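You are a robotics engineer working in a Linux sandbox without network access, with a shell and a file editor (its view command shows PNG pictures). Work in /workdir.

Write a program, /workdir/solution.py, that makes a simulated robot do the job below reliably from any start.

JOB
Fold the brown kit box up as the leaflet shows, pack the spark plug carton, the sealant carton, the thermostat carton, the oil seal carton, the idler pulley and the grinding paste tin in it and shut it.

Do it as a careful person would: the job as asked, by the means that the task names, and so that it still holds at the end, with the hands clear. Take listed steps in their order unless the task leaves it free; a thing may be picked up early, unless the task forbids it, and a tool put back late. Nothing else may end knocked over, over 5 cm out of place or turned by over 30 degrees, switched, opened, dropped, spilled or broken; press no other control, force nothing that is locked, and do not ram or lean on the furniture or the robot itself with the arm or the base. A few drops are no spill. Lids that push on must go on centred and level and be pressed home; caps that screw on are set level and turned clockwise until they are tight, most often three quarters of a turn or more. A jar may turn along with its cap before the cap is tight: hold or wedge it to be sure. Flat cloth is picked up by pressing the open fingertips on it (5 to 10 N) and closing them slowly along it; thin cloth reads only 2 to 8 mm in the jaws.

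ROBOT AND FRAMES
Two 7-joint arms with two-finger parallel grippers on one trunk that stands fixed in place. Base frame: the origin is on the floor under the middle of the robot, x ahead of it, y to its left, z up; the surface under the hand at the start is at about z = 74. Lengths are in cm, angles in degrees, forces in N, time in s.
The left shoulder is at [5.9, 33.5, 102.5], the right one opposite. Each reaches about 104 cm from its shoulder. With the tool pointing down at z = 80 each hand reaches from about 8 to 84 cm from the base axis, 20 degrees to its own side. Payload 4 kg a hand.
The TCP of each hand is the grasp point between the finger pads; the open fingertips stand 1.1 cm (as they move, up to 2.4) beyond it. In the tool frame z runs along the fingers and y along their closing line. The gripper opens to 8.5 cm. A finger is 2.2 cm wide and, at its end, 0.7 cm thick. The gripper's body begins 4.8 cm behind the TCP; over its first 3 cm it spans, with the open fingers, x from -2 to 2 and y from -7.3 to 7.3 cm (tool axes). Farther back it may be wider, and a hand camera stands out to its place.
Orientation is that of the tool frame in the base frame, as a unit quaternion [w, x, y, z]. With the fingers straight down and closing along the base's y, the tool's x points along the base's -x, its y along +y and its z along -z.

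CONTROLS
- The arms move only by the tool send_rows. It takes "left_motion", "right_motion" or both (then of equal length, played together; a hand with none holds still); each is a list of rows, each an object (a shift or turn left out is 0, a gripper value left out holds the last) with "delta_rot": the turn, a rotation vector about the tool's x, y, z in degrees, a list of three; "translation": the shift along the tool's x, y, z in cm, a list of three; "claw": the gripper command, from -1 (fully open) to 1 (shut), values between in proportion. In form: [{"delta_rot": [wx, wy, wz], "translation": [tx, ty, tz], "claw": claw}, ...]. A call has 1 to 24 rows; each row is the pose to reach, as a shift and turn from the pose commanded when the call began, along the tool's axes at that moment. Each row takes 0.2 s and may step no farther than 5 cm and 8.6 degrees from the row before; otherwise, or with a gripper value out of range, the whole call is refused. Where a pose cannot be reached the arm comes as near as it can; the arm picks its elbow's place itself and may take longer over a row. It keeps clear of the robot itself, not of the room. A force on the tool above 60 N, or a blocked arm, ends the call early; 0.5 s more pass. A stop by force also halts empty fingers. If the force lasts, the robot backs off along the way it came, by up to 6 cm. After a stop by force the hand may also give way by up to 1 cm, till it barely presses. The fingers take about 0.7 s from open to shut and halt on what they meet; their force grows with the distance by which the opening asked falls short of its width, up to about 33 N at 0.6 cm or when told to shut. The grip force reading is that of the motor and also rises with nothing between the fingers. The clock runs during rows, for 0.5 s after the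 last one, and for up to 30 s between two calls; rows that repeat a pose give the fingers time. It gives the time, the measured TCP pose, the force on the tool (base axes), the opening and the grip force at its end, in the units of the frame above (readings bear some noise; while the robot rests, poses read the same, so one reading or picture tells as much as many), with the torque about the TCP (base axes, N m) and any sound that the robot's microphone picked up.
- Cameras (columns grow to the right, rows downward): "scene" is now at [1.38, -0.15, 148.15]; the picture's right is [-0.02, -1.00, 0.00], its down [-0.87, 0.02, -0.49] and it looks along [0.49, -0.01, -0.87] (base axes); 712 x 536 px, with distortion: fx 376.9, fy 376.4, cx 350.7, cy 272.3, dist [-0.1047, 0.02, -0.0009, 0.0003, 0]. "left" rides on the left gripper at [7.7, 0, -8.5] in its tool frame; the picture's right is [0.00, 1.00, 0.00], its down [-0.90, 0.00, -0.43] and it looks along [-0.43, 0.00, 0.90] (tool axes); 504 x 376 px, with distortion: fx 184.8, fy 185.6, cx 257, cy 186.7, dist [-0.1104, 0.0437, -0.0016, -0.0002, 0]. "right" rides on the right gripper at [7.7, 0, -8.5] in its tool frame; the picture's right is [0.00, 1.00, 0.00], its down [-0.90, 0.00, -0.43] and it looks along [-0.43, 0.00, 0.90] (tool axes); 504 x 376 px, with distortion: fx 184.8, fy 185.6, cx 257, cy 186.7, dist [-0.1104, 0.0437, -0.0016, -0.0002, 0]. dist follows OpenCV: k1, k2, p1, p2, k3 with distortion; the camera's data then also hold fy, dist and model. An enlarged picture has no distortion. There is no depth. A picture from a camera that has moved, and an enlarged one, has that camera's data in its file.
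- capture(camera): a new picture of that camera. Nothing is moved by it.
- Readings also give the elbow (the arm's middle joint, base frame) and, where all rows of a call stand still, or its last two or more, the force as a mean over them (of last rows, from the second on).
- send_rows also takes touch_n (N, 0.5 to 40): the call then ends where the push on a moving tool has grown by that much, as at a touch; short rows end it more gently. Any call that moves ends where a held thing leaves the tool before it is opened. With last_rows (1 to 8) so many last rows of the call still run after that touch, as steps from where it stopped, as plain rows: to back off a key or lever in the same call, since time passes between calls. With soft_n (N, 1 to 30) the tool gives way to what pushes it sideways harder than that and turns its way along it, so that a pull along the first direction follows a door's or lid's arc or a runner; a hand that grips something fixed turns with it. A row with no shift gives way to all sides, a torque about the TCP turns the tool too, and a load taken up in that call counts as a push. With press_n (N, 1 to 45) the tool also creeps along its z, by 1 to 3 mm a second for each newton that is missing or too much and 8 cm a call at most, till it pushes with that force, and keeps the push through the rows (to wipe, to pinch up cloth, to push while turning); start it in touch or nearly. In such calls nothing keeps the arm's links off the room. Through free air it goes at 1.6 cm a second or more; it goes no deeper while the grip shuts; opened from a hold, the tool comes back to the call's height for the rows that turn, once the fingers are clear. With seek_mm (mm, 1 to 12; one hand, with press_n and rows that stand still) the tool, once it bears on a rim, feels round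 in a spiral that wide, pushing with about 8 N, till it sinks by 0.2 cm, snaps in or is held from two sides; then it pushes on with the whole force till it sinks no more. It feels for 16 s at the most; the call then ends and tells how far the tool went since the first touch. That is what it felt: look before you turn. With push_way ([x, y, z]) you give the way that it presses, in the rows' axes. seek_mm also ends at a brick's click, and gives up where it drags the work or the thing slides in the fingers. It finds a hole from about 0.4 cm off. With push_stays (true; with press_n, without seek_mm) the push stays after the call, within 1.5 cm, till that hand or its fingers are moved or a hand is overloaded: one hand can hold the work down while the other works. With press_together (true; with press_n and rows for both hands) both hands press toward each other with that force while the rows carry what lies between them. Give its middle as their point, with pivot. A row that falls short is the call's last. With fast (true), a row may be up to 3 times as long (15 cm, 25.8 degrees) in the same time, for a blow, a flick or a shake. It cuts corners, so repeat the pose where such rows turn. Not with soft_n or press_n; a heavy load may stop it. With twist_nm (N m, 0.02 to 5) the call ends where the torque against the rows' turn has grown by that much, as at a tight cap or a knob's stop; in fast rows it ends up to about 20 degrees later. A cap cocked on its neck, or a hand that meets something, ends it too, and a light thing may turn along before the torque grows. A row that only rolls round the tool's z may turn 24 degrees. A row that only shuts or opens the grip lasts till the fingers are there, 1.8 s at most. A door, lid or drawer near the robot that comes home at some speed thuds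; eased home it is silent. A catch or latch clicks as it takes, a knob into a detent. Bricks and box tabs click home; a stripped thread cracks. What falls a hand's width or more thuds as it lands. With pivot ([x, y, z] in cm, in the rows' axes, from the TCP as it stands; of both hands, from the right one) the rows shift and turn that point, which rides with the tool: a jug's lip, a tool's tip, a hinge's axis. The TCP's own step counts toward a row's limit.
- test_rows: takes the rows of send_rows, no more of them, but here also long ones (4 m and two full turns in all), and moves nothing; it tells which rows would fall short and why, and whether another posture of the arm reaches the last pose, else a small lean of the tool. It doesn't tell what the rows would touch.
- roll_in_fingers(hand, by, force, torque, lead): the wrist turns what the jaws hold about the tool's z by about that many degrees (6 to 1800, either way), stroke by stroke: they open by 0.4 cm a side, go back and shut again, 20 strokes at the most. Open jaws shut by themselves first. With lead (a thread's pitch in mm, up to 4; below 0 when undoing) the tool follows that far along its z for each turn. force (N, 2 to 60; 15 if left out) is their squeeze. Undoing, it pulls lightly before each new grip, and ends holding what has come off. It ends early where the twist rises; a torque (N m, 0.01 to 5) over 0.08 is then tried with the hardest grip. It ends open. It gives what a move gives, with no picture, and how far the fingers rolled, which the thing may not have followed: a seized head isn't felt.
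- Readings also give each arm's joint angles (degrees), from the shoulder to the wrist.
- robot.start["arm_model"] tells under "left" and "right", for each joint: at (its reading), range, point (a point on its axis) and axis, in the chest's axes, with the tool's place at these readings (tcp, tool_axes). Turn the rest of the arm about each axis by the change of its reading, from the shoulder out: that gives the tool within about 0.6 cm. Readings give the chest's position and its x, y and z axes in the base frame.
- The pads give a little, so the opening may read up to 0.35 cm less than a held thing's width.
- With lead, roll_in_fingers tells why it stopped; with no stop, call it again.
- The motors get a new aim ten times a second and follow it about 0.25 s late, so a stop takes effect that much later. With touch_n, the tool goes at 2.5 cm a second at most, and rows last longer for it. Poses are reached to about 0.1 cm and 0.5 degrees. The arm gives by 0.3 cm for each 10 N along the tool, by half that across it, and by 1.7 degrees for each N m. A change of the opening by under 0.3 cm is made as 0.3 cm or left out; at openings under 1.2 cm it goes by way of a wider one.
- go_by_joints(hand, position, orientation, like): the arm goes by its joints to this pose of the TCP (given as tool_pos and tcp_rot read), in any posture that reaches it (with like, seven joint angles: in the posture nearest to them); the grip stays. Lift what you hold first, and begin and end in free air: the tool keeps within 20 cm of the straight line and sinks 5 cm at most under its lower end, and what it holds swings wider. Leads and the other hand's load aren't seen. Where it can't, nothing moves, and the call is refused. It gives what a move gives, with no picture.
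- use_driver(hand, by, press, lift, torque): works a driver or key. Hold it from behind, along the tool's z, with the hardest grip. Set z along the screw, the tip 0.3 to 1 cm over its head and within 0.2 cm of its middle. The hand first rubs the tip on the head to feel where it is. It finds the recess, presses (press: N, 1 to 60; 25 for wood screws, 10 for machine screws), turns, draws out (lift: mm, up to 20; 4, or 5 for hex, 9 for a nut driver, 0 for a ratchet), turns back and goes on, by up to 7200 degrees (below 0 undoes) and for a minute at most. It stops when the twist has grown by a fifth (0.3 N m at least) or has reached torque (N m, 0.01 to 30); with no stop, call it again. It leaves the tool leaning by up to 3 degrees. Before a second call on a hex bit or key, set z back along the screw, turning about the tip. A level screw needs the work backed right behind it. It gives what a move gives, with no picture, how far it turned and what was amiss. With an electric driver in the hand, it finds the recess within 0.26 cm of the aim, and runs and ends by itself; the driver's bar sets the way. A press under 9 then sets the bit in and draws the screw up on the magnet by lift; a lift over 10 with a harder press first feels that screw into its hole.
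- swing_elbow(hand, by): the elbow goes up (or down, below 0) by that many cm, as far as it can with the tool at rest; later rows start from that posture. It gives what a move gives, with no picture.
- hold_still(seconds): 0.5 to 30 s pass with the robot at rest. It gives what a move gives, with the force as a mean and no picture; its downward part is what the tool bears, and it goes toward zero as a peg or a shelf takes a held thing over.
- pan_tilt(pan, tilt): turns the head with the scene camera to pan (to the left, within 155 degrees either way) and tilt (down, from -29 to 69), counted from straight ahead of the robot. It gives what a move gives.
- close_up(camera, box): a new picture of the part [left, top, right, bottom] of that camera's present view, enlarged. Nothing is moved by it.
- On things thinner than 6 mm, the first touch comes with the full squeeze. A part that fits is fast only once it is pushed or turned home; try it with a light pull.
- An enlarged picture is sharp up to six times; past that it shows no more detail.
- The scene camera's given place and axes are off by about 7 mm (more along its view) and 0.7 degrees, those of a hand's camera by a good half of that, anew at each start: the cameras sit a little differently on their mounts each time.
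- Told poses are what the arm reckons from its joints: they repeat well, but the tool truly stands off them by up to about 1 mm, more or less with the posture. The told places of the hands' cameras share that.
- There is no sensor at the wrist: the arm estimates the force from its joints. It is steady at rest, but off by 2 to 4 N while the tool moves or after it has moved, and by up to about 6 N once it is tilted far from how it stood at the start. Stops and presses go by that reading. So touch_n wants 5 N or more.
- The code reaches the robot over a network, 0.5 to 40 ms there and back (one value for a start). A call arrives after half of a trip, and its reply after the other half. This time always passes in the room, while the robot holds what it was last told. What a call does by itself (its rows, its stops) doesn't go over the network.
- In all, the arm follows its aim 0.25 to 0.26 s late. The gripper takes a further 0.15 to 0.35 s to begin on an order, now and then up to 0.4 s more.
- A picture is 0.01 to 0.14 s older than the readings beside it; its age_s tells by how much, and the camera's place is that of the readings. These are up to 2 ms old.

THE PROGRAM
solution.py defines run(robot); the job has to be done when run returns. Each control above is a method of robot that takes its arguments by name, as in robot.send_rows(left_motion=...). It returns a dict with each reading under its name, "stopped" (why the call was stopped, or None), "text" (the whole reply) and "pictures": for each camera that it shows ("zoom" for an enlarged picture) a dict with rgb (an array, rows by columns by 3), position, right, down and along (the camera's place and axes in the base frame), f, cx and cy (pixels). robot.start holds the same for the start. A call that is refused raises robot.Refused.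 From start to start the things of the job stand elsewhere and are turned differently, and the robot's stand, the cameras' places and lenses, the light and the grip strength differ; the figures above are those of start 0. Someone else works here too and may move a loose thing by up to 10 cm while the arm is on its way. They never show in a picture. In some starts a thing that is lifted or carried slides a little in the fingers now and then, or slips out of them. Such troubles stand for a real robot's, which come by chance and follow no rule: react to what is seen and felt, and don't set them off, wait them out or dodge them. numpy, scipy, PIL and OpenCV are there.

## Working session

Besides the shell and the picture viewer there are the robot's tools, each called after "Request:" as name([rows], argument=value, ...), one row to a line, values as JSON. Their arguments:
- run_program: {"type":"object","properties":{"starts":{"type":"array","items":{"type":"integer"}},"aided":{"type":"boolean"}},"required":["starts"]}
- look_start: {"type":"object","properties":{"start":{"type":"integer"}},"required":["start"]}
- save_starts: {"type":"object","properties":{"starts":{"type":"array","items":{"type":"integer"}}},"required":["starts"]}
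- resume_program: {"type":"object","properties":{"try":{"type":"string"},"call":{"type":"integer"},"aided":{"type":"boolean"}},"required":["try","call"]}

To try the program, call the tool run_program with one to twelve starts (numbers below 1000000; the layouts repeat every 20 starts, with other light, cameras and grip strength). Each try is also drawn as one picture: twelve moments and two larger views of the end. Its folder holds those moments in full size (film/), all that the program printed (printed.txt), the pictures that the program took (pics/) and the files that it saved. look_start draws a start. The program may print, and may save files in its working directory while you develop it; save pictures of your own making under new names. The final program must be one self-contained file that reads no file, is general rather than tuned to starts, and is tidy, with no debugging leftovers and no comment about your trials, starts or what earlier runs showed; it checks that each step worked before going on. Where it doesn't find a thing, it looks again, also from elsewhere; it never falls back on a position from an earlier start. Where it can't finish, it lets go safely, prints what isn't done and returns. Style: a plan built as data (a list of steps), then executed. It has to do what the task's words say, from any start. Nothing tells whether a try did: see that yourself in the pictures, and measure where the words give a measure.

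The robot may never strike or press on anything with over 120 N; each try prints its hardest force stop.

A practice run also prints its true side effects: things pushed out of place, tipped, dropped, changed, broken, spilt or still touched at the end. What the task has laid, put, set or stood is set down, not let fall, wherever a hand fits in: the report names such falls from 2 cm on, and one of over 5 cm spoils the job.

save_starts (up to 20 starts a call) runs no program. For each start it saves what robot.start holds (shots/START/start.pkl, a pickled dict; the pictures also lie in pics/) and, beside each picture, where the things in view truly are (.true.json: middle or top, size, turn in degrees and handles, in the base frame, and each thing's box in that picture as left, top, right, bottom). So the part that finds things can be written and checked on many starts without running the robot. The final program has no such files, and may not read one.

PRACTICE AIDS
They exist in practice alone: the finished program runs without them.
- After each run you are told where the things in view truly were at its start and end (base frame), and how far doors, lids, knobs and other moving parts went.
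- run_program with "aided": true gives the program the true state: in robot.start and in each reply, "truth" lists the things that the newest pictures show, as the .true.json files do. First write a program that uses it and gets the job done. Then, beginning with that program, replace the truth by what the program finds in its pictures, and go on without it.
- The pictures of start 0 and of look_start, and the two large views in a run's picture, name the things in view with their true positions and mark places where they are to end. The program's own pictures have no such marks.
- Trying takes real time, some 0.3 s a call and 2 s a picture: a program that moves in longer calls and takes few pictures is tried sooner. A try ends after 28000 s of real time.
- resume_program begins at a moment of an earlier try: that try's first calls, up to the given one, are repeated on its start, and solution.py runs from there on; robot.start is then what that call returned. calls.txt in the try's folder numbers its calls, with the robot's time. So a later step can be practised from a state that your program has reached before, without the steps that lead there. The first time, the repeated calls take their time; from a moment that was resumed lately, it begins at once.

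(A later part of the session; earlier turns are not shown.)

```bash
cd /workdir; cat src/f_fold.py
```

```text
# ---------------------------------------------------------------- folding

WALLS = {-1: 'near wall', 1: 'far wall'}


def holding(hand, spot, z, lean=25):
    return at(*spot, z, upright(own_side(hand), own_side(hand), lean))


def leaning(angle, camera=-1):
    """Fingers that close along y, with the wrist leant toward the lid's side."""
    return turn(-X, angle) @ upright(camera * X)


def take_places(work, hand, first, spot, lean=25):
    """One hand goes to its first pose while the other comes to press the card down at a spot."""
    other, before = OTHER[hand], work.box
    work.travel({hand: first.shifted(Z * max(0, 9 - first.tip()[2])).placed(before),
                 other: holding(other, spot, 9, lean).placed(before)})
    work.look()
    if work.box.away(before) > 2 or abs(work.box.yaw - before.yaw) > 8:
        raise Trouble('the box has been moved')
    work.move({hand: [first], other: [holding(other, spot, 1.5, lean)]}, step=2.0, touch_n=14)
    work.move({other: [holding(other, spot, z, lean) for z in (0.3, -1.0)]})
    if work.arms.force(other)[2] < 8:
        raise Trouble(f'the {other} hand does not bear on the card')


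def beside(name, camera):
    """Makes poses of the shut fingers by their distance out from a panel's hinge and their height."""
    panel = PANELS[name]
    hinge, out = vec(*panel.hinge, 0), vec(*panel.out, 0)
    return lambda r, z, tilt=0: tip_at(hinge + out * r + Z * z, turn(np.cross(out, Z), tilt) @ upright(camera))


def peel(work, hand, pose, length, spot, top=44):
    """Lift a flat panel's edge by friction, then get the fingertip under it and push it up."""
    edge = pose(length, 0).placed(work.box).tip()
    low = -0.1 if work.edge.local(edge)[0] < -0.5 else -0.6
    take_places(work, hand, pose(length + 1.6, 1.5, 8), spot)
    inward = [pose(length + r, z, 8) for r, z in ((1.6, 0.3), (1.6, low), (0.66, low), (-0.14, low), (-0.94, low))]
    upward = [pose(length * cos(a) - 0.94, length * sin(a), 8) for a in (0, 3, 7, *np.linspace(12, top, 7), top, top, top)]
    work.move({hand: inward + upward})
    under = [pose(length + r, z) for r, z in ((0.8, 3.5), (2.2, 1.4), (2, 0.1), (1, 0.1))]
    onward = [pose(length * cos(a) - 0.275 - 0.005 * a, 0.1 + length * (sin(a) - sin(15))) for a in (15, 20, 27, 35, 45, 58)]
    work.move({hand: under + onward})


def crease(work, hand, name, length, bend, spot, camera=None):
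    """Fold a panel well past its place and keep it there a while, as it springs back."""
    pose, radius = beside(name, own_side(hand) if camera is None else camera), length - 1.05

    def bent(angle):
        return pose(radius * cos(angle) + 0.15 * sin(angle) + 0.66,
                    min(radius - 0.8, 0.15 + radius * sin(angle) - 0.15 * cos(angle)))

    peel(work, hand, pose, length, spot)
    work.move({hand: [bent(a) for a in np.linspace(95, bend, 8)] + [bent(bend)] * 16})
    work.move({hand: [bent(a) for a in np.linspace(bend, 95, 4)[1:]] + [pose(2.2, length + 1.5)]})


def raise_side_wall(work, first):
    side = work.first_side if first else -work.first_side
    crease(work, 'right', WALLS[side], 5.35, 182, (-6 * side, 1))
    ears = [name for name, panel in PANELS.items() if panel.parent == WALLS[side]]
    work.confirm(WALLS[side], 89, 12, dict.fromkeys(ears, -35))
    work.loose.update(ears)


def move_blank(work, slack=0.6):
    """Take the blank by its standing wall and bring it to the station."""
    def grip(z, width):
        return at(10.65 * work.first_side, 0, z, upright(own_side('right')), width)

    if work.box.away(work.station) < slack and abs(work.box.yaw - work.station.yaw) < 3 * slack:
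        return
    work.travel({'right': grip(9, 3.5).placed(work.box)})
    work.look()
    held = grip(2.6, SHUT)
    work.move({'right': [grip(9, 3.5), held.opened(3.5)] + [held] * 4})
    if not 0.12 < work.arms.measured('right').width < 0.7:
        raise Trouble('the wall is not in the fingers')
    way = [held.shifted(0.4 * Z).placed(place) for place in glide(work.box, work.station)]
    work.arms.move({'right': way + [held.placed(work.station)] * 2})
    work.box = work.station
    work.move({'right': [held.opened(3.5)] * 3 + [grip(9, 3.5)]})
    work.stand_aside('right')
    work.look()
    if work.box.away(work.station) > 1 or abs(work.box.yaw - work.station.yaw) > 3:
        raise Trouble('the blank is not at the station')


def fold_ear(work, hand, side):
    """Sweep the inner finger round a side wall's ear. Each hand does the ears of its own side."""
    end = SIDE[hand]

    def pose(out, along, width=4.2, z=2.0):
        return at(side * (10.65 + out + width / 2), end * (7.82 + along), z,
                  upright(own_side(hand), own_side(hand), 25), width)

    take_places(work, hand, pose(6, 1.5, 1.5), (0, -4 * end))
    sweep = [pose(*point) for point in (
        (5, 2.8, 2.4), (4, 3.8, 3.3), (2.7, 4.9), (1.4, 5.4), (0.2, 5.4), (-1, 5, 4.2, 1.8), (-1.9, 4.2, 4.2, 1.8),
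        (-2.6, 3.2), (-3.1, 1.85, 4.2, 2.3), (-3.1, 0.6, 4.2, 2.5), (-3.1, -0.6, 3.7, 2.3), (-2.8, -1.7, 3.1),
        (-2.1, -2.7, 2.4), (-1.7, -3.1, 1.85))]
    work.move({hand: sweep + sweep[-1:] * 10})
    work.move({hand: [pose(-3, -2.2), pose(-3.2, -1.5), pose(-3.2, 1), pose(-3.2, 3), pose(-3.2, 5, 4.2, 8)]})
    work.confirm(f"{'near' if side < 0 else 'far'} {'front' if end < 0 else 'back'} ear", 88, 25)


def straddle(y, z, width, lean, x=4.5):
    """The right hand open across the front wall, given by the tip of its outer finger."""
    return at(x, y + width / 2 * cos(lean), z + width / 2 * sin(lean), turn(X, lean) @ upright(X), width)


def raise_front_wall(work):
    """Stand the inner wall up, take it in the fingers and swing the front wall up by it."""
    def pose(r, z, tilt=0):
        return beside('inner wall', X)(r - 0.33, z, tilt)

    def grip(angle, lean, width, along=3.0, back=0.0):
        return at(0, -back - 8.15 - 5.97 * cos(angle) + along * sin(lean), 0.2 + 5.97 * sin(angle) + along * cos(lean),
                  leaning(lean, 1), width)

    peel(work, 'right', pose, 5.35, (0, 3.5), top=50)
    push = [pose(r, z) for r, z in ((0.5, 3.6), (-1.5, 3.4), (-3, 2.6), (-3, 2.6), (-3, 2.6), (-1, 3.6), (1.5, 6.5))]
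    work.move({'right': push + [grip(0, 0, 6, 7, 1)] * 2 + [grip(0, 0, 6, 3, 1)] + [grip(0, 0, SHUT)] * 5})
    if not 0.12 < work.arms.measured('right').width < 0.7:
        raise Trouble('the inner wall is not in the fingers')
    work.move({'right': [grip(a, 0.2 * a, SHUT) for a in (6, 14, 24, 36, 48, 60, 72, 84, 84, 84, 84, 84)]})
    work.angles.update({'front wall': 50, 'wall top': 45, 'inner wall': 45})
    work.loose.update(('front wall', 'wall top', 'inner wall'))
    work.arms.clicks = 0
    work.move({'right': [grip(84, 17, 4)] * 3 + [grip(70, 14, 4, 5), grip(60, 10, 4, 7.5), at(0, -18.5, 12, upright(X), 4),
                                                 straddle(-19, 6, 5, 58), straddle(-17, 3.5, 5, 58)]})


def latch_front_wall(work):
    """Roll the inner wall over the ears, then press on the top and squeeze till its tabs click in."""
    def pinch(width, z=1.5):
        return at(4.5, -8.3 + max(width, 0.93) / 2, z, upright(X), width)

    def press(z, y=-7.9):
        return at(-6.5, y, z, upright(Y, unit(vec(-0.5, 1, 0)), 32))

    work.move({'right': [straddle(-12, 3.7, 5, 58), straddle(-10, 4.3, 5, 58)]
               + [straddle(-8.3, 4.5, width, 58) for width in (5, 4.5, 4, 3.5, 3.2, 3.2)]})
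    work.move({'right': [straddle(-8.3, *key) for key in (
        (4.3, 2.8, 45), (4.0, 2.4, 30), (3.6, 2.1, 15), (3.0, 2.1, 0), (2.0, 2.1, 0), (1.5, 2.1, 0))]})
    work.move({'left': [holding('left', spot, z) for spot, z in (((0, 3.5), 1), ((-2, 4), 8), ((-6.5, 4), 8))]})
    work.arms.settle('left')
    work.move({'left': [press(z) for z in (8.5, 7, 6.2, 5.0, 4.2, 3.5, 3.5)]})
    for _ in range(6):
        work.move({'right': [pinch(1.5)] * 3 + [pinch(SHUT)] * 5})
        work.move({'right': [pinch(1.5)] * 4})
        if work.arms.clicks >= 2:
            break
    work.move({'left': [press(8), press(9, 4)]})
    work.move({'right': [pinch(2.4)] * 3 + [pinch(4, 3), pinch(4, 8)]})


def close_front(work):
    if work.angles.get('front wall', 0) < 30:
        raise_front_wall(work)
    else:
        take_places(work, 'right', straddle(-17, 3.5, 5, 58), (0, 3.5))
    latch_front_wall(work)
    work.confirm('front wall', 90, 9, {'wall top': 85, 'inner wall': 95})
    if work.arms.clicks < 2:
        raise Trouble('the tabs have not clicked in')


def fold_wing(work, side):
    name = 'near wing' if side < 0 else 'far wing'
    crease(work, 'left', name, 4.5, 170, (-4 * side, 21.5))
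    work.confirm(name, 93, 11)


def fold_flap(work):
    crease(work, 'left', 'flap', 4.35, 115, (0, 16.5), camera=-X)
    work.angles['flap'] = work.confirm('flap', 64, 25)


def on_lid(back, lid, along, inward, x=0.0):
    """A point by its distance along the lid from the hinge, and off the lid's inner face."""
    return vec(x, 8.16 + 5.32 * cos(back) + along * cos(back + lid) - inward * sin(back + lid),
               0.15 + 5.32 * sin(back) + along * sin(back + lid) + inward * cos(back + lid))


def raise_lid(work):
    """Lift the lid by its near wing, then push it upright from behind to crease the back wall's hinge."""
    def grip(angle, width, inward=1.9):
        axes = turn(vec(0, cos(angle), sin(angle)), 4) @ turn(-X, 25 - 0.72 * angle) @ upright(Y)
        return tip_at(on_lid(angle, 0, 8.5, inward, -10.3 + 0.06 * inward), axes, width)

    def push(angle):
        return tip_at(on_lid(angle, 0, 12, -0.6), leaning(50))

    take_places(work, 'left', grip(0, 3, 6.5), (2, 1.5), lean=18)
    work.move({'left': [grip(0, 3)] + [grip(0, SHUT)] * 4})
    if not 0.12 < work.arms.measured('left').width < 0.7:
        raise Trouble('the wing is not in the fingers')
    work.move({'left': [grip(a, SHUT) for a in (3, 8, 14, 20, 28, 36, 44, 52, 60)] + [grip(68, SHUT)] * 11})
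    work.angles['back wall'] = 22
    work.loose.update(('back wall', 'lid', 'flap', 'near wing', 'far wing'))
    work.move({'left': [grip(68, 3)] * 3 + [grip(64, 3, 5), grip(60, 3, 9), at(-10, 12, 26, upright(Y)),
                                            at(0, 30, 22, leaning(30)), at(0, 32, 10, leaning(50)), at(0, 28, 4, leaning(50))]})
    work.move({'left': [push(a) for a in (15, 25, 35, 45, 55, 65, 75, 85)] + [push(93)] * 9})
    work.move({'left': [push(a) for a in (80, 65, 50, 38, 25)] + [at(0, 33, 6, leaning(50))]})
    work.angles['back wall'] = work.confirm('back wall', 38, 20)


def shut_lid(work):
    """The left hand swings the lid over and presses it home; the right one tucks the flap in."""
    def push(back, lid):
        return tip_at(on_lid(back, lid, 11, -0.5), leaning(50 - 0.3 * lid))

    def steady(z, y=-7.35):
        return at(0, y, z, leaning(-55, 1))

    def tuck(lid, flap, along=2.3):
        point = on_lid(90, lid, 15.25 + along * cos(flap) + 0.15 * sin(flap), along * sin(flap) - 0.15 * cos(flap))
        return tip_at(point + vec(0, -0.38, -0.54), leaning(-55, 1))

    work.travel({'left': at(0, 33, 10, leaning(50)).placed(work.box), 'right': steady(9).placed(work.box)})
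    work.look()
    work.move({'left': [at(0, 29, 4, leaning(50)), push(25, 0)], 'right': [steady(z) for z in (9, 7, 6, 5.3)]})
    work.move({'left': [push(a, 0) for a in (35, 45, 55, 65, 75, 85, 90)] + [push(90, a) for a in (10, 20, 30, 36, 42, 48)]})
    work.move({'right': [steady(7, -9), steady(7, -14)]})
    work.move({'left': [push(90, a) for a in (56, 64, 69, 69)]})
    work.move({'right': [tuck(69, 50, 3.2)] + [tuck(69, flap) for flap in (70, 90, 105, 115, 115)]})
    work.move({'left': [push(90, a) for a in (72, 75, 78, 80, 80)], 'right': [tuck(a, 115) for a in (71, 73, 75, 77, 77)]})
    work.move({'right': [tuck(77, 115).shifted(vec(0, -2, 0.3)), steady(9, -15)]})
    work.move({'left': [push(90, a) for a in (84, 88, 91)] + [push(90, 93)] * 15})
    work.move({'left': [push(90, 93).shifted(Z * z) for z in (0.5, 1, 2, 4, 8)]})
    work.angles['back wall'] = 89
    work.loose.clear()
    work.confirm('lid', 92, 6, {'flap': 87})
```

```bash
cd /workdir; cat src/g_pack.py
```

```text
# ---------------------------------------------------------------- packing

# A grip in a part's own frame: the hand camera's bearing, the lean about the closing line, the
# lean across it, the shift toward the camera, the fingertips' height and the opening to spare.
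Grip = namedtuple('Grip', 'bearing lean side shift depth spare')
# A part is set down at the first point of its track, then slid along it; the fingers close across.
Slot = namedtuple('Slot', 'across shift track')
EMPTY = 1.2
SLOTS = {
    'spark plug carton': Slot('x', 0, [(-4.2, 1), (-6.3, 2.95)]),
    'sealant carton': Slot('y', 1.8, [(3.4, 3.3), (3.4, 5.85)]),
    'thermostat carton': Slot('x', 0, [(3.8, -1), (6.1, 1.45)]),
    'oil seal carton': Slot('x', 0, [(0, -3.4), (0.4, -4.25), (6.4, -4.25)]),
    'idler pulley': Slot('x', 0, [(-1.2, -3.6), (-2.2, -4.1), (-6.1, -4.1)]),
    'grinding paste tin': Slot('y', 0, [(-0.3, -0.6)])}


def in_box(work, place):
    x, y, _ = work.box.local(place.world(0 * Z))
    return bool(work.angles.get('front wall')) and abs(x) < 10 and abs(y) < 7.5


def grip_pose(work, name, grip, place, spare=None):
    """The hand on a part that lies at this place; with no opening to spare it is shut."""
    width = PARTS[name].width
    axes = turn(Z, grip.bearing) @ upright(X)
    tip = axes[:, 0] * grip.shift + Z * (grip.depth + CARD * in_box(work, place))
    axes = turn(axes[:, 1], grip.lean) @ turn(axes[:, 0], grip.side) @ axes
    return tip_at(tip, axes, width).opened(SHUT if spare is None else min(WIDE, width + spare)).placed(place)


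def hover(work, name, grip):
    pose = grip_pose(work, name, grip, work.parts[name], WIDE)
    return pose.shifted(-8.5 * pose.axes[:, 2])


def nearer_hand(work, name):
    return 'left' if work.box.local(work.parts[name].world(0 * Z))[1] > 6 else 'right'


def shifts(part):
    """A long carton can also be held near an end, clear of what lies beside it."""
    return (0, 1.8, -1.8, 3.5, -3.5) if part.length > part.width else (0,)


def choose_grip(work, name, hand):
    """The most upright grip that is within reach, holds the part well and leaves room for the hand."""
    part, place, blocks = PARTS[name], work.parts[name], work.blocks(name)
    period = 15 if part.band is None else 90 if part.length == part.width else 180
    options = []
    for bearing, lean, side, shift, spare in product(
            range(0, 360, period), range(-30, 31, 6), range(-18, 19, 6), shifts(part), (2.6, 1.4, 0.8)):
        swung, slope = swing(hand, place.yaw + bearing), abs(sin(side))
        depth = max(min(1.0, part.height / 3), slope * (part.width / 2 + 1) + 0.15)
        hold = part.height - depth - slope * part.width / 2
        if swung <= 100 and hold > 0.3:
            cost = (0.002 * swung + 0.03 * abs(lean) + 0.06 * abs(side) + 3 * max(0, 0.9 - hold)
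                    + 0.2 * abs(shift - SLOTS[name].shift) + 0.35 * (2.6 - spare) ** 2)
            options.append((cost, Grip(bearing, lean, side, shift, depth, spare)))
    best = (np.inf, None)
    for cost, grip in sorted(options):
        if cost >= best[0]:
            break
        pose = grip_pose(work, name, grip, place, grip.spare)
        if in_reach(hand, pose):
            gap = min(block.gap(pose.body()) for block in blocks)
            best = min(best, (cost + 3 * max(0, 1 - gap) + 10 * max(0, -gap), grip))
    if best[1] is None:
        raise Trouble(f'the {name} is out of reach')
    return best[1]


def on_table(work, points):
    """Which points are neither before the table's edge nor behind the leaflet."""
    behind, along, _ = np.moveaxis(work.leaflet.local(points), -1, 0)
    return ((behind < 0) | (np.abs(along) > 21)) & (work.edge.local(points)[..., 0] > -1)


def spot_part(work, view, name, near, span, surer=0.0):
    """Look for a part that lies flat in a view, and note its place. Tells whether it was there."""
    def allowed(points):
        taken = [np.hypot(points[..., 0] - place.x, points[..., 1] - place.y) < 3 for place in work.vacant[name]]
        return (span <= 5) | (on_table(work, points) & ~np.any(taken, 0))

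    part = PARTS[name]
    face_down = [part._replace(band=part.colour, marks={})] if part.band and name in work.fumbled else []
    score, place = max(find_part(view, face, near, span, CARD * in_box(work, near), allowed)
                       for face in [part] + face_down)
    if score > part.likeness + surer:
        work.parts[name] = place
        return True
    return False


def locate(work, name, view=None):
    """Search the table for a part: with the scene camera, then from elsewhere with the hands' cameras."""
    if spot_part(work, view or work.survey(), name, Place(58, -8, 0), 66):
        return
    for x, y in ((0, 0), (0, 35), (0, -30), (18, 35), (18, -30)):
        hand = 'left' if y > 0 else 'right'
        goal = at(x, y, 22, upright(own_side(hand)), WIDE).placed(work.box)
        work.travel({hand: goal, OTHER[hand]: parked(OTHER[hand])})
        if spot_part(work, work.view(hand), name, Place(*goal.tcp[:2], 0), 28):
            return
    raise Trouble(f'the {name} is not to be seen')


def sight(work, name, hand, grip=None):
    """Bring a hand over a part and measure the part's place with its camera. Gives a grip for it."""
    for _ in range(4):
        aimed = work.parts[name]
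        work.travel({hand: hover(work, name, grip or choose_grip(work, name, hand))})
        view = work.view(hand)
        if not (spot_part(work, view, name, aimed, 3) or spot_part(work, view, name, aimed, 14)):
            work.vacant[name] = [aimed]
            locate(work, name)
        elif work.parts[name].away(aimed) < 2.5:
            return choose_grip(work, name, hand)
        grip = None
    raise Trouble(f'the {name} does not lie still')


def look_inside(work, *names):
    """Measure the places of the box and of parts in it, from where no wall hides them."""
    work.travel({'right': at(0, 5, 11, upright(-Y), WIDE).placed(work.box)})
    work.look()
    view = work.view('right')
    for name in names:
        if not (spot_part(work, view, name, work.parts[name], 3) or spot_part(work, view, name, work.box, 12)):
            locate(work, name)
        if not in_box(work, work.parts[name]):
            raise Trouble(f'the {name} is not in the box')


def take(work, name, hand, grip, slack=0.45):
    """Come down round a part, gently, and shut the fingers on it. Gives the width that they hold."""
    around = grip_pose(work, name, grip, work.parts[name], grip.spare)
    work.arms.move({hand: [around.shifted(-height * around.axes[:, 2]) for height in (8.5, 3.2, 3.2)]})
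    work.held = (name, hand, around.opened(SHUT))
    work.arms.lower(hand, around, slack)
    work.arms.move({hand: [work.arms.aims[hand].opened(SHUT)] * 2})
    width = work.arms.measured(hand).width
    if width < EMPTY or abs(width - PARTS[name].width + 0.1) > slack:
        raise Trouble(f'the {name} is not in the fingers')
    return width


def let_go(work, hand, spare):
    pose = work.arms.aims[hand].opened(work.arms.measured(hand).width + spare)
    work.arms.move({hand: [pose] * 3 + [pose.shifted(-5 * pose.axes[:, 2])]})
    work.held = None


def carry(work, name, hand, grip, goal, slack=1.2):
    """Bring the held part to a place, with the hand as in this grip, and set it down."""
    end = grip_pose(work, name, grip, goal)
    way = [work.arms.aims[hand].shifted(Z)] + work.route(hand, end.shifted((3.3 + slack) * Z))
    work.arms.move({hand: way}, step=3.0, carrying=True)
    if work.arms.measured(hand).width < EMPTY:
        raise Trouble(f'the {name} has slipped out')
    work.arms.lower(hand, end, slack, carrying=True)
    work.parts[name] = goal
    let_go(work, hand, 1.5)


def slot_place(work, name, hand, point, bearing):
    """The place of a part that is held at this bearing, at a point of its track."""
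    camera = 90 * SIDE[hand] if SLOTS[name].across == 'x' else 180
    return Place(*work.box.world((*point, 0))[:2], work.box.yaw + camera - bearing)


def slide_grip(work, name):
    """A grip high on a part in the box, so that the knuckles clear the walls."""
    part = PARTS[name]
    bearing = wrapped(slot_place(work, name, 'right', (0, 0), 0).yaw - work.parts[name].yaw)
    if part.band:
        period = 90 if part.length == part.width else 180
        bearing = period * round(bearing / period)
    return Grip(bearing, 0, 0, SLOTS[name].shift, min(1.6, part.height - 0.7), 1.4)


def pack(work, name):
    """Carry a part into the box, then slide it to its place there with the right hand."""
    track = SLOTS[name].track
    if not in_box(work, work.parts[name]):
        hand = nearer_hand(work, name)
        grip = sight(work, name, hand)
        work.look()
        level = grip._replace(lean=np.clip(grip.lean, -18, 24), side=0, depth=min(1.0, PARTS[name].height / 3))
        take(work, name, hand, grip)
        carry(work, name, hand, level, slot_place(work, name, hand, track[0], grip.bearing))
        work.stand_aside('left')
    for _ in range(3):
        look_inside(work, name)
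        grip = slide_grip(work, name)
        places = [slot_place(work, name, 'right', point, grip.bearing) for point in track]
        short = work.parts[name].away(places[-1])
        if short < 0.6:
            return work.stand_aside('right')
        take(work, name, 'right', grip)
        ahead = places[1:] if short > 1.5 and len(places) > 1 else places[-1:]
        way = [grip_pose(work, name, grip, place).shifted(0.1 * Z) for place in ahead]
        work.arms.move({'right': way}, step=1.0, carrying=True)
        work.parts[name] = places[-1]
        let_go(work, 'right', 0.85)
    raise Trouble(f'the {name} does not stay in its place')


def check_contents(work):
    look_inside(work, *SLOTS)
    work.stand_aside('right')


def pack_the_rest(work):
    for name in SLOTS:
        if not in_box(work, work.parts[name]):
            pack(work, name)
```

```bash
cd /workdir; cat src/c_arms.py src/d_work.py
```

```text
# ---------------------------------------------------------------- the arms

SHOULDERS = {hand: vec(5.9, 33.5 * SIDE[hand], 102.5) for hand in HANDS}
SHUT, WIDE = 0.0, 8.5
WRIST = 31.0


def tip_reach(width):
    """How far the fingertips stand beyond the TCP at this opening."""
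    return np.sqrt(5.7 ** 2 - (3.7 - (WIDE - width) / 2) ** 2) - 3.235


class Pose(namedtuple('Pose', 'tcp axes width')):
    """A hand's TCP, its tool axes and its opening."""

    def tip(self):
        return self.tcp + self.axes[:, 2] * tip_reach(self.width)

    def wrist(self):
        return self.tcp - self.axes[:, 2] * WRIST

    def shifted(self, by):
        return self._replace(tcp=self.tcp + by)

    def opened(self, width):
        return self._replace(width=width)

    def turned(self, axis, angle):
        return tip_at(self.tip(), turn(axis, angle) @ self.axes, self.width)

    def placed(self, frame):
        return Pose(frame.world(self.tcp), frame.axes() @ self.axes, self.width)

    def body(self):
        return self.tcp + hand_points(round(self.width * 2) / 2) @ self.axes.T


def tip_at(tip, axes, width=SHUT):
    return Pose(np.asarray(tip, float) - axes[:, 2] * tip_reach(width), axes, width)


class Block(namedtuple('Block', 'origin axes low high')):
    """Something that the hands keep clear of."""

    def gap(self, points):
        local = (points - self.origin) @ self.axes
        beyond = np.maximum(np.subtract(self.low, local), local - self.high)
        return np.min(np.linalg.norm(np.maximum(beyond, 0), axis=-1) + np.minimum(beyond.max(-1), 0))


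@lru_cache(maxsize=None)
def hand_pieces(width):
    """Points that fill a gripper, its camera and its wrist, piece by piece, in the tool frame."""
    def piece(*spans):
        steps = [np.linspace(a, b, max(2, int(abs(b - a) / 1.2) + 1)) for a, b in spans]
        return np.stack(np.meshgrid(*steps), -1).reshape(-1, 3)

    def column(radius, start, end):
        return np.array([(radius * cos(a), radius * sin(a), z)
                         for a in range(0, 360, 20) for z in np.arange(start, end, -1.2)])

    tip, share = tip_reach(width), width / WIDE
    pieces = [piece((-5.8, 0), (-2.2, 2.2), (-11.6, -7.8)), piece((2, 9.5), (-1.8, 1.8), (-10.3, -6.7)),
              piece((0, 7.5), (-4.7, 4.7), (-17.1, -13.6)), column(3.75, -8.6, -13.6), column(4.6, -13.6, -35.6),
              piece((-1.95, 1.95), (-6.1 - 1.2 * share, 6.1 + 1.2 * share), (-8.1, -6.1)),
              piece((-1.95, 1.95), (-4.5 - 2.5 * share, 4.5 + 2.5 * share), (-5.1, -4.4))]
    for s in (-1, 1):
        pieces += [piece((-1.1, 1.1), (s * width / 2, s * (width / 2 + 1.25)), (tip - 3.8, tip)),
                   piece((-1.35, 1.35), (s * width / 2, s * (2.9 + 3.3 * share)), (-3.6, -2.4))]
    return pieces


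@lru_cache(maxsize=None)
def hand_points(width):
    return np.concatenate(hand_pieces(width))


def in_reach(hand, pose, margin=0.5):
    return 26 + margin < np.linalg.norm(pose.wrist() - SHOULDERS[hand]) < 71.5 - margin


def swing(hand, bearing):
    """How far this bearing of a hand's camera is from the middle of the wrist's range."""
    return abs(wrapped(bearing - 110 * SIDE[hand]))


def attitude(hand, axes):
    """A hand's lean as a level rotation vector, and its camera's bearing from the arm's own side."""
    axis = np.cross(-Z, axes[:, 2])
    lean = axis * np.arccos(np.clip(-axes[2, 2], -1, 1)) / max(np.linalg.norm(axis), 1e-9)
    bearing = heading(Rotation.from_rotvec(-lean).apply(axes[:, 0]))
    return np.r_[np.degrees(lean[:2]), wrapped(bearing - 90 * SIDE[hand])]


def between(hand, start, end, count):
    """Even steps from one pose to another; the camera swings by way of the arm's own side."""
    first, last = attitude(hand, start.axes), attitude(hand, end.axes)
    poses = []
    for share in np.arange(1, count + 1) / count:
        lean_x, lean_y, bearing = first + (last - first) * share
        axes = turn(Z, bearing) @ upright(Y * SIDE[hand])
        axes = Rotation.from_rotvec(np.radians([lean_x, lean_y, 0])).as_matrix() @ axes
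        poses.append(Pose(start.tcp + (end.tcp - start.tcp) * share, axes, end.width))
    return poses


class Arms:
    """The robot's controls, with paths given as lists of poses."""

    def __init__(self, robot):
        self.robot, self.now = robot, robot.start
        self.aims = {hand: self.measured(hand) for hand in HANDS}
        self.leaflet = None
        self.clicks = 0

    def call(self, control, **arguments):
        try:
            reply = getattr(self.robot, control)(**arguments)
        except self.robot.Refused as refusal:
            raise Trouble(f'{control} was refused: {refusal}') from refusal
        if 'left_tool_pos' in reply:
            self.now = reply
        self.clicks += sum(line.count('click') for line in re.findall(r'heard:.*', reply['text']))
        return reply

    def measured(self, hand):
        w, x, y, z = self.now[hand + '_tcp_rot']
        width = float(np.clip(self.now[hand + '_width'], SHUT, WIDE))
        return Pose(vec(*self.now[hand + '_tool_pos']), Rotation.from_quat([x, y, z, w]).as_matrix(), width)

    def force(self, hand):
        return vec(*self.now[hand + '_ft_force'])

    def settle(self, *hands):
        """Count further moves of these hands from where they truly stand."""
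        for hand in hands:
            self.aims[hand] = self.measured(hand).opened(self.aims[hand].width)

    def eased(self, hand, pose):
        """The pose, leant about its fingertips no more than the reach and the leaflet ask for."""
        for lean in sorted(range(-40, 41), key=abs):
            trial = pose.turned(Y, lean) if lean else pose
            if in_reach(hand, trial, 0) and (self.leaflet is None or self.leaflet.gap(trial.body()) > 0.6):
                return trial
        raise Trouble(f'the {hand} hand cannot get to {pose.tip().round(1)}')

    def spread(self, paths, step, angle):
        """Rows for paths that are played together; a shorter path waits at its end."""
        rows, last = {hand: [] for hand in paths}, dict(self.aims)
        for i in range(max(map(len, paths.values()))):
            keys = {hand: path[min(i, len(path) - 1)] for hand, path in paths.items()}
            count = 1
            for hand, key in keys.items():
                change = attitude(hand, key.axes) - attitude(hand, last[hand].axes)
                count = max(count, np.linalg.norm(key.tcp - last[hand].tcp) / step,
                            (np.hypot(*change[:2]) + abs(change[2])) / angle)
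            for hand, key in keys.items():
                rows[hand] += between(hand, last[hand], key, int(np.ceil(count - 1e-6)))
            last.update(keys)
        return rows

    def keep_apart(self, rows):
        def gap(left, right):
            if np.linalg.norm(left.tcp - right.tcp) > 45:
                return np.inf
            return cKDTree(left.body()).query(right.body(), distance_upper_bound=3)[0].min()

        least = min(0.9, gap(*(self.aims[hand] for hand in HANDS)) - 0.1)
        for poses in zip(*(rows.get(hand) or repeat(self.aims[hand]) for hand in HANDS)):
            if gap(*poses) < least:
                raise Trouble('the hands would meet')

    def move(self, paths, step=4.5, carrying=False, **options):
        rows = {hand: [self.eased(hand, pose) for pose in poses]
                for hand, poses in self.spread(paths, step, 8.0).items()}
        rows = self.spread(rows, 4.95, 8.55)
        self.keep_apart(rows)
        total = len(next(iter(rows.values())))
        for batch in np.array_split(np.arange(total), -(-total // 24)):
            before = dict(self.aims)
            stop = self.send({hand: [poses[i] for i in batch] for hand, poses in rows.items()}, options)
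            if stop and (carrying or 'held thing' not in stop):
                raise Trouble(stop)
            if stop:
                done = batch[0] + min(int(re.search(r'row (\d+)', stop).group(1)), len(batch)) - 1
                rest = {hand: rows[hand][done:] if hand in rows else [before[hand]] for hand in HANDS}
                return self.move(rest, 4.95, **options)

    def lower(self, hand, pose, slack, **options):
        """Come down gently to a pose; a touch may end the way no more than slack before it."""
        try:
            self.move({hand: [pose]}, step=1.0, touch_n=12, **options)
        except Trouble as trouble:
            if 'held thing' in str(trouble) or np.linalg.norm(self.measured(hand).tcp - pose.tcp) > slack:
                raise

    def send(self, rows, options):
        """One call of rows. Gives why it was stopped, if it was."""
        motions = {}
        for hand, poses in rows.items():
            tcp, axes, _ = self.aims[hand]
            motions[hand + '_motion'] = [
                {'translation': ((pose.tcp - tcp) @ axes).tolist(),
                 'delta_rot': np.degrees(Rotation.from_matrix(axes.T @ pose.axes).as_rotvec()).tolist(),
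                 'claw': float(np.clip(1 - 2 * pose.width / WIDE, -1, 1))} for pose in poses]
        reply = self.call('send_rows', **motions, **options)
        self.aims.update({hand: poses[-1] for hand, poses in rows.items()})
        stop = reply['stopped'] or ('a pose was out of reach' if re.search('short|reach', reply['text']) else None)
        if stop:
            self.settle(*HANDS)
        return stop

# ---------------------------------------------------------------- what is known of the table

def at(x, y, z, axes, width=SHUT):
    return tip_at(vec(x, y, z), axes, width)


def own_side(hand):
    return Y * SIDE[hand]


def aside(hand):
    """Where a hand waits, in the box frame, so that the box can be seen."""
    return at(0, 34 if hand == 'left' else -23, 14, upright(own_side(hand)))


def parked(hand):
    """Where a hand waits, in the base frame, so that the whole table can be seen."""
    return at(30, 46 * SIDE[hand], TABLE + 18, upright(own_side(hand)))


class Work:
    """The arms, the cameras and what they have found."""

    def __init__(self, robot):
        self.arms = Arms(robot)
        self.mounts = {camera: np.zeros(6) for camera in ('scene',) + HANDS}
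        self.tables = {}
        self.overview = self.box = self.edge = self.leaflet = self.station = self.first_side = None
        self.angles, self.loose = {}, set()
        self.parts, self.vacant, self.fumbled = {}, {name: [] for name in PARTS}, Counter()
        self.held = self.suspect = None

    def move(self, paths, frame=None, **options):
        """Play paths that are given in the box frame, or in another frame on the table."""
        frame = frame or self.box
        self.arms.move({hand: [pose.placed(frame) for pose in path] for hand, path in paths.items()}, **options)

    def route(self, hand, goal):
        """A way through free air to a pose in the base frame: over the box, and round the leaflet."""
        start = self.arms.aims[hand]
        ends = self.box.local([start.tip(), goal.tip()])
        over_lid = self.angles.get('back wall') and ends[:, 1].max() > 9 and ends[:, 1].min() < 30
        height = max(self.corners()[:, 2].max() + 4.5 if over_lid else 9, ends[:, 2].min())
        ways = []
        for pose, end in zip((start, goal), ends):
            high = pose.shifted(Z * max(0, height - end[2]))
            ways.append([high] + [high.shifted(-X * (end[0] - 14))] * int(end[0] > 20))
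        return ways[0] + ways[1][::-1] + [goal]

    def travel(self, goals, **options):
        self.arms.move({hand: self.route(hand, goal) for hand, goal in goals.items()}, **options)
        self.arms.settle(*goals)

    def stand_aside(self, *hands):
        self.travel({hand: aside(hand).opened(self.arms.aims[hand].width).placed(self.box) for hand in hands})

    def view(self, camera, around=None):
        """A new picture; with points to show, an enlarged one of the scene camera."""
        if around is None:
            picture = self.arms.call('capture', camera=camera)['pictures'][camera]
        else:
            pixels = self.overview.pixels(around)
            window = np.clip([pixels.min(0), pixels.max(0)], 0, self.overview.size - 1)
            picture = self.arms.call('close_up', camera=camera, box=window.round().astype(int).ravel().tolist())
            picture = picture['pictures']['zoom']
        view = View(picture, camera, self.mounts[camera], self.tables.get(camera))
        self.tables[camera] = view.table
        for hand in HANDS:
            pose = self.arms.measured(hand)
            for piece in hand_pieces(round(pose.width * 2) / 2)[(5 if hand == camera else 0):]:
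                view.paint(view.hidden, pose.tcp + piece @ pose.axes.T)
            if camera == 'scene':
                joints = np.array([pose.wrist(), self.arms.now[hand + '_elbow']])
                view.paint(view.hidden, (joints[:, None] + 6.5 * np.r_[np.eye(3), -np.eye(3)]).reshape(-1, 3))
        view.hidden = cv2.dilate(view.hidden, np.ones((9, 9), np.uint8))
        if around is None and camera == 'scene':
            self.overview = view
        return view

    def survey(self):
        """A view of the whole table."""
        self.travel({hand: parked(hand) for hand in HANDS})
        return self.view('scene')

    def corners(self):
        return np.concatenate([folded(name, panel.outline, self.angles) for name, panel in PANELS.items()])

    def close_view(self):
        margin = 4 * np.r_[np.eye(3), -np.eye(3)]
        return self.view('scene', self.box.world((self.corners()[:, None] + margin).reshape(-1, 3)))

    def look(self):
        """Find the box again, far and wide if need be. Gives the view."""
        for wide in (False, True):
            if wide:
                guess = search_box(self.view('scene'), self.box, self.angles, 14, 33)
                self.box, known = guess, self.box
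            view = self.close_view()
            place, agreement = fit_box(view, self.box, self.angles, self.loose)
            if agreement > 0.6 or (wide and agreement > 0.35):
                self.box = place
                return view
        self.box = known
        raise Trouble('the box is not to be seen as it should be')

    def confirm(self, name, rest, slack, hanging=None):
        """Stand aside, and see that a panel's hinge has come to rest near an angle. Gives its angle.

        Hanging are the angles that the fold gives to panels which hang on this one.
        """
        self.stand_aside(*HANDS)
        before, after = self.angles, {**self.angles, **(hanging or {}), name: rest}
        unsure = {panel for panel in after if after[panel] != before.get(panel)}
        self.angles, self.loose = after, self.loose | unsure
        views = [self.look(), self.view('left' if PANELS[name].hinge[1] > 0 else 'right')]
        seen = hinge_angle(views, self.box, before, after, name)
        if abs(seen - rest) > slack:
            self.angles = {**(after if seen > rest / 2 else before), name: seen}
            raise Trouble(f'the {name} stands at {seen:.0f} degrees')
        self.loose -= unsure | {name}
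        return seen

    def blocks(self, but, lid_down=False):
        """The box, the leaflet and the parts, but for one."""
        angles = {**self.angles, 'back wall': 0} if lid_down else self.angles
        blocks = [self.arms.leaflet]
        for name, place in self.parts.items():
            half = vec(*PARTS[name][:2], 0) / 2 * (1 if PARTS[name].band else 0.85)
            if name != but:
                blocks.append(Block(place.world(0 * Z), place.axes(), -half, half + Z * PARTS[name].height))
        for name, panel in PANELS.items():
            if angles.get(name) or (angles.get('back wall') and name == 'lid'):
                origin, *ends = self.box.world(folded(name, [(0, 0), (1, 0), (0, 1)], angles))
                x, y = ends - origin
                low, high = np.min(panel.outline, 0), np.max(panel.outline, 0)
                blocks.append(Block(origin, np.stack([x, y, np.cross(x, y)], 1), (*low, -0.15), (*high, 0.15)))
        return blocks
```

```bash
cd /workdir; cat src/e_ready.py src/g_right.py; cat dev/mk.py; cat dev/log.sh; diff -r src dev/src_082
```

```text
# ---------------------------------------------------------------- getting ready

POSTURE = [-48, 50, -115, 106, -136, -98, 19]
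# Where fingers come down beside the blank, in the box frame.
FINGER_ROOM = [(0, -22.5), (0, 36.2)] + [(s * x, y) for s in (-1, 1)
                                         for x, y in ((17.8, 23), (19, 0), (19, 10.5), (19, -10.5))]
BLANK = cKDTree(np.concatenate([along_outline(panel.outline, 0.7)[0] for panel in PANELS.values()]))


def turn_wrists(work):
    """Bring each arm that is not in it into the posture in which the hand can turn and lean freely."""
    def wrong(hand):
        return arms.now[hand + '_joint angles'][5] > 0

    arms = work.arms
    for hand in filter(wrong, HANDS):
        high = arms.aims[hand].shifted(Z * (104 - arms.aims[hand].tcp[2]))
        arms.move({hand: [high, Pose(vec(36, 28 * SIDE[hand], 104), high.axes, SHUT)]})
    for hand, (ahead, out) in product(HANDS, ((36, 28), (42, 31), (39, 24), (46, 28))):
        if wrong(hand):
            x, y, z, w = Rotation.from_matrix(upright(own_side(hand))).as_quat().tolist()
            with suppress(Trouble):
                arms.call('go_by_joints', hand=hand, position=[ahead, out * SIDE[hand], 104],
                          orientation=[w, x, y, z], like=POSTURE)
            arms.settle(hand)
    if any(map(wrong, HANDS)):
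        raise Trouble('a wrist has not turned over')


def find_blank(work):
    """Find the flat blank, and use it to learn how the three cameras truly sit."""
    work.arms.call('pan_tilt', pan=-5, tilt=54)
    work.arms.move({hand: [parked(hand)] for hand in HANDS})
    overview = work.view('scene')
    work.box = search_box(overview, Place(54, -10, 0), {}, 26, 54)
    views = [overview, work.close_view()]
    for camera, tips in ((own_side, {'left': (0, 25, 17), 'right': (0, -11, 17)}),
                         (lambda hand: -X, {'left': (-9, 19, 9), 'right': (-9, -12, 9)})):
        work.travel({hand: tip_at(work.box.world(tips[hand]), upright(camera(hand))) for hand in HANDS})
        views += [work.view(hand) for hand in HANDS]
    box, mounts, agreement = calibrate(views, work.box)
    if agreement < 0.35:
        raise Trouble('the cameras do not agree about the blank')
    work.box, work.mounts = box, mounts


def find_surroundings(work):
    """Find the table's edge and the leaflet."""
    view = work.survey()
    work.edge = find_table_edge(view, work.box)[1]
    work.leaflet = find_leaflet(view, work.box)[1]
    slope = work.leaflet.axes() @ turn(Y, 27)
    work.arms.leaflet = Block(work.leaflet.world(0 * Z), slope, (0, -21.5, 0), (6, 21.5, 31))


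def find_things(work):
    """See where the box and the six parts lie now."""
    view = work.survey()
    work.look()
    for name in PARTS:
        locate(work, name, view)


def edge_risk(work, place, point):
    """A panel is lifted from the table or from clear beyond its edge, but not from right at the edge."""
    overhang = -work.edge.local(place.world((*point, 0)))[0]
    return max(0, min(overhang + 3.2, 1.8 - overhang))


def leaflet_risk(work, place, points):
    x, y, _ = work.leaflet.local(place.world(np.c_[points, np.zeros(len(points))])).T
    gap = np.hypot(np.minimum(x, 0), np.maximum(np.abs(y) - 21, 0)) - np.maximum(x, 0) * (np.abs(y) < 21)
    return 0.3 * max(0, 3.5 - gap.min()) + 4 * max(0, 1.3 - gap.min())


def wall_risk(work, place, side):
    if side < 0:
        return 3 * edge_risk(work, place, (-16, 0))
    return leaflet_risk(work, place, [(19.5, 0)]) + 0.3 * max(0, place.x - 55)


def glide(start, end):
    """The places that the blank passes on its way."""
    count = int(start.away(end) / 1.5 + abs(end.yaw - start.yaw) / 3) + 1
    return [Place(*p) for p in np.linspace(start, end, count + 1)]


def room_left(work, station, points):
    """How far these points on the table are from the blank's way and from the fingers' room."""
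    flat = [place.local(points)[..., :2] for place in glide(work.box, station)]
    fingers = np.minimum(cKDTree(FINGER_ROOM).query(flat[-1])[0],
                         np.linalg.norm(flat[0] - (19 * work.first_side, 0), axis=-1))
    return np.minimum(BLANK.query(flat)[0].min(0) - 1.0, fingers - 2.6)


def in_the_way(work, station, slack=0.0):
    return [name for name, place in work.parts.items()
            if room_left(work, station, place.world(footprint(name, 1.6))).min() < -slack]


def choose_station(work):
    """Choose the wall that is raised first, and the place to which the blank is then moved by it."""
    def risk(place):
        floor = work.edge.local(place.world([(-10.65, -8, 0), (-10.65, 8, 0), (-11.4, 23, 0)]))[:, 0].min()
        return (3 * edge_risk(work, place, (-14.7, 23)) + 4 * max(0, 1.2 - floor)
                + (wall_risk(work, place, -1) if work.first_side > 0 else 0)
                + leaflet_risk(work, place, [(19.5, y) for y in range(-12, 13, 3)] + [(18.2, 23)])
                + 0.5 * max(0, place.x - 55) + 0.3 * max(0, 44 - place.x)
                + 0.008 * (place.y + 9) ** 2 + 0.006 * place.yaw ** 2 + 0.01 * place.away(work.box))

    work.first_side = min((-1, 1), key=lambda side: wall_risk(work, work.box, side) + 0.2 * side)
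    places = [Place(*p) for p in product(np.arange(39, 58, 0.5), range(-17, -1), range(-9, 10, 3))]
    least = np.inf
    for cost, place in sorted((risk(place), place) for place in places):
        if cost >= least:
            break
        cost += 0.6 * len(in_the_way(work, place))
        if cost < least:
            least, work.station = cost, place


def free_table(work, name):
    """Points of the table, and which of them are bare and out of the way once this part is lifted."""
    tones, points = work.overview.plan(Place(52, -5, 0), 0, 36, 66, 1.0)
    bare = neutral(tones) & (np.abs(warmth(tones)) < 0.13) & (tones[..., 1] > -0.6)
    bare &= work.overview.shows(work.overview.pixels(points))
    bare |= cKDTree(work.parts[name].world(footprint(name))).query(points)[0] < 3
    bare &= work.edge.local(points)[..., 0] > 0
    bare = cv2.erode(bare.astype(np.uint8), np.ones((3, 3)), borderValue=0) > 0
    return points, bare & (room_left(work, work.station, points) > 0.8)


def free_spot(work, name, hand, grip):
    """The nearest free place for a part at which the hand has room to set it down."""
    place, outline, blocks = work.parts[name], footprint(name, 1.0), work.blocks(name)
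    points, free = free_table(work, name)
    taken = cKDTree(points[~free])
    yaws = [yaw for yaw in place.yaw + np.arange(-90, 91, 15) if swing(hand, yaw + grip.bearing) <= 100]
    spots = [Place(x, y, yaw) for yaw in yaws for x, y, _ in points[free][
        taken.query(points[free][:, None] + outline @ turn(Z, yaw).T)[0].min(1) > 0.75]]
    spots.sort(key=lambda spot: spot.away(place) + 0.08 * abs(spot.yaw - place.yaw))
    for room, spot in product((3.2, 1.5), spots):
        rim, pose = spot.world(outline), grip_pose(work, name, grip, spot, 2.6)
        if (in_reach(hand, pose) and blocks[0].gap(rim) > 3 + room
                and all(block.gap(rim + Z) > room and block.gap(pose.body()) > 1 for block in blocks)):
            return spot
    raise Trouble(f'there is no free spot for the {name}')


def clear_the_way(work, slack=0.0):
    """Set aside the parts that lie where the blank or the fingers have to go."""
    for name in in_the_way(work, work.station, slack):
        hand = nearer_hand(work, name)
        grip = sight(work, name, hand)
        level = grip._replace(side=0)
        spot = free_spot(work, name, hand, level)
        take(work, name, hand, grip)
        carry(work, name, hand, level, spot)
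        sight(work, name, hand, level)
        work.stand_aside(hand)
    if in_the_way(work, work.station, slack):
        raise Trouble('a part is still in the way')

# ---------------------------------------------------------------- parts that have tumbled

def on_card(work, points):
    """Which points are over the tray or over its open lid."""
    x, y, _ = np.moveaxis(work.box.local(points), -1, 0)
    return (np.abs(x) < 10) & (y > -7.3) & (y < 27)


def look_down(work, name, outward=0.0):
    """A view from straight above a part's place, where its height does not shift it."""
    hand = nearer_hand(work, name)
    tip = work.parts[name].world(19 * Z) + (outward - 7.7) * own_side(hand)
    work.travel({hand: tip_at(tip, upright(own_side(hand)), WIDE), OTHER[hand]: parked(OTHER[hand])})
    return work.view(hand)


def spot_patch(work, view, name, span):
    """Look for a part's colours in a view, and note their place. Gives the size of the patch, if any."""
    near = work.parts[name]
    patches = [(place, size) for place, size in find_patches(view, PARTS[name], near, span, partial(on_card, work))
               if on_table(work, place.world(0 * Z))
               and all(place.away(work.parts[other]) > 1.8 for other in PARTS if PARTS[other].band is None and other != name)]
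    work.parts[name], size = min(patches, key=lambda patch: patch[0].away(near), default=(near, None))
    return size


def lies_clear(work, name):
    """Whether a part lies on the bare table, and against nothing."""
    points = work.parts[name].world(np.vstack([footprint(name), 0 * Z]) + Z)
    return not on_card(work, points[-1]) and min(block.gap(points) for block in work.blocks(name)) > 0.3


def lay_flat(work, name, size):
    """Take a part as it lies, and set it down on a free spot; one that is on edge is tipped over there."""
    def cost(grip):
        across = grip.bearing % 180 > 0
        poses = [grip_pose(work, name, grip, place, spare) for spare in (grip.spare, size[across] - part.width)]
        gap = min(block.gap(pose.body()) for block in blocks for pose in poses)
        return (10 * max(0, 0.3 - gap) + 0.6 * abs(grip.depth - middle) + 0.03 * abs(grip.lean) + 0.2 * abs(grip.shift)
                + across - 0.3 * (poses[0].width - poses[1].width) + 20 * (not in_reach(hand, poses[0])))

    part, place, hand = PARTS[name], work.parts[name], nearer_hand(work, name)
    # A part's weight presses the open lid down.
    blocks = work.blocks(name, lid_down=on_card(work, place.world(0 * Z)) and not in_box(work, place))
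    middle = (part.width if size[0] < part.height + 0.7 else part.height) / 2
    options = product(range(0, 360, 90), (-18, 0, 18), shifts(part), (1, 1.6, 2.4, 3.2, 4.8), (1.2, 3.6))
    grip = min((Grip(bearing, lean, 0, shift, depth, size[bearing % 180 > 0] + spare - part.width)
                for bearing, lean, shift, depth, spare in options
                if size[bearing % 180 > 0] < WIDE - 1 and swing(hand, place.yaw + bearing) <= 100), key=cost)
    work.survey()
    work.travel({hand: hover(work, name, grip)})
    if take(work, name, hand, grip, 3.5) < (part.width + part.height) / 2 - 0.1:
        work.parts[name], level = place._replace(yaw=180), Grip(0, 0, 50 * SIDE[hand], grip.shift, 2.5, 0)
    else:
        level = grip._replace(depth=0.6)
    carry(work, name, hand, level, free_spot(work, name, hand, level), 4.5)


def right_part(work):
    """See how the part lies that was last fumbled, and lay it flat and free if it is not."""
    if not work.suspect:
        return
    (name, misfit), work.suspect = work.suspect, None
    for _ in range(3):
        view = look_down(work, name, 8)
        if not (spot_part(work, view, name, work.parts[name], 16) or spot_patch(work, view, name, 25)):
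            return
        view = look_down(work, name)
        flat = not misfit and spot_part(work, view, name, work.parts[name], 3, 0.08)
        # A part that looks flat may yet lean on what it touches: it is taken now for one, now for the other.
        if flat and (lies_clear(work, name) or work.fumbled[name] % 2 == 0):
            return
        size = spot_patch(work, view, name, 9)
        if not size:
            return
        lay_flat(work, name, size)
        misfit = False
# usage: mk.py [final] ['dict(...)' options] [state.pkl] [extra.py]
import sys,glob,base64,pickle,py_compile
src=''.join(open(f).read() for f in sorted(glob.glob('/workdir/src/*.py')))
if 'final' not in sys.argv:
    opt='{}'; st=None; extra=''
    for a in sys.argv[1:]:
        if a.endswith('.pkl'): b=open(a,'rb').read(); st=base64.b64encode(b).decode(); print('resume at call',pickle.loads(b)[1])
        elif a.endswith('.py'): extra+=open(a).read()
        else: opt=f'dict({a})'
    src+=f'\nOPT={opt}\nSTATE={st!r}\n'+open('/workdir/dev/wrap.py').read()+extra
open('/workdir/solution.py','w').write(src); py_compile.compile('/workdir/solution.py',doraise=True)
# log.sh n [pattern]: condensed logs of the last n runs
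for d in $(ls -d /workdir/runs/* | tail -${1:-1}); do echo $d; python3 /workdir/dev/cond.py $d "$2"; done
diff -r src/g_pack.py dev/src_082/g_pack.py
11,16c11,16
<     'spark plug carton': Slot('x', 0, [(-4.2, 1), (-6.3, 2.95)]),
<     'sealant carton': Slot('y', 1.8, [(3.4, 3.3), (3.4, 5.85)]),
<     'thermostat carton': Slot('x', 0, [(3.8, -1), (6.1, 1.45)]),
<     'oil seal carton': Slot('x', 0, [(0, -3.4), (0.4, -4.25), (6.4, -4.25)]),
<     'idler pulley': Slot('x', 0, [(-1.2, -3.6), (-2.2, -4.1), (-6.1, -4.1)]),
<     'grinding paste tin': Slot('y', 0, [(-0.3, -0.6)])}
---
>     'spark plug carton': Slot('x', 0, [(-4.2, -1), (-6.3, -2.3)]),
>     'idler pulley': Slot('x', 0, [(-0.3, 3.9), (-1.5, 4.75), (-6.1, 4.75)]),
>     'sealant carton': Slot('y', 1.8, [(3.4, 3.3), (3.4, 5.8)]),
>     'thermostat carton': Slot('x', 0, [(3.8, -2), (6.1, -3.9)]),
>     'grinding paste tin': Slot('x', 0, [(0.5, 1.1), (1.5, 1.6), (6.4, 1.6)]),
>     'oil seal carton': Slot('y', 0, [(-0.3, -1.4)])}
```

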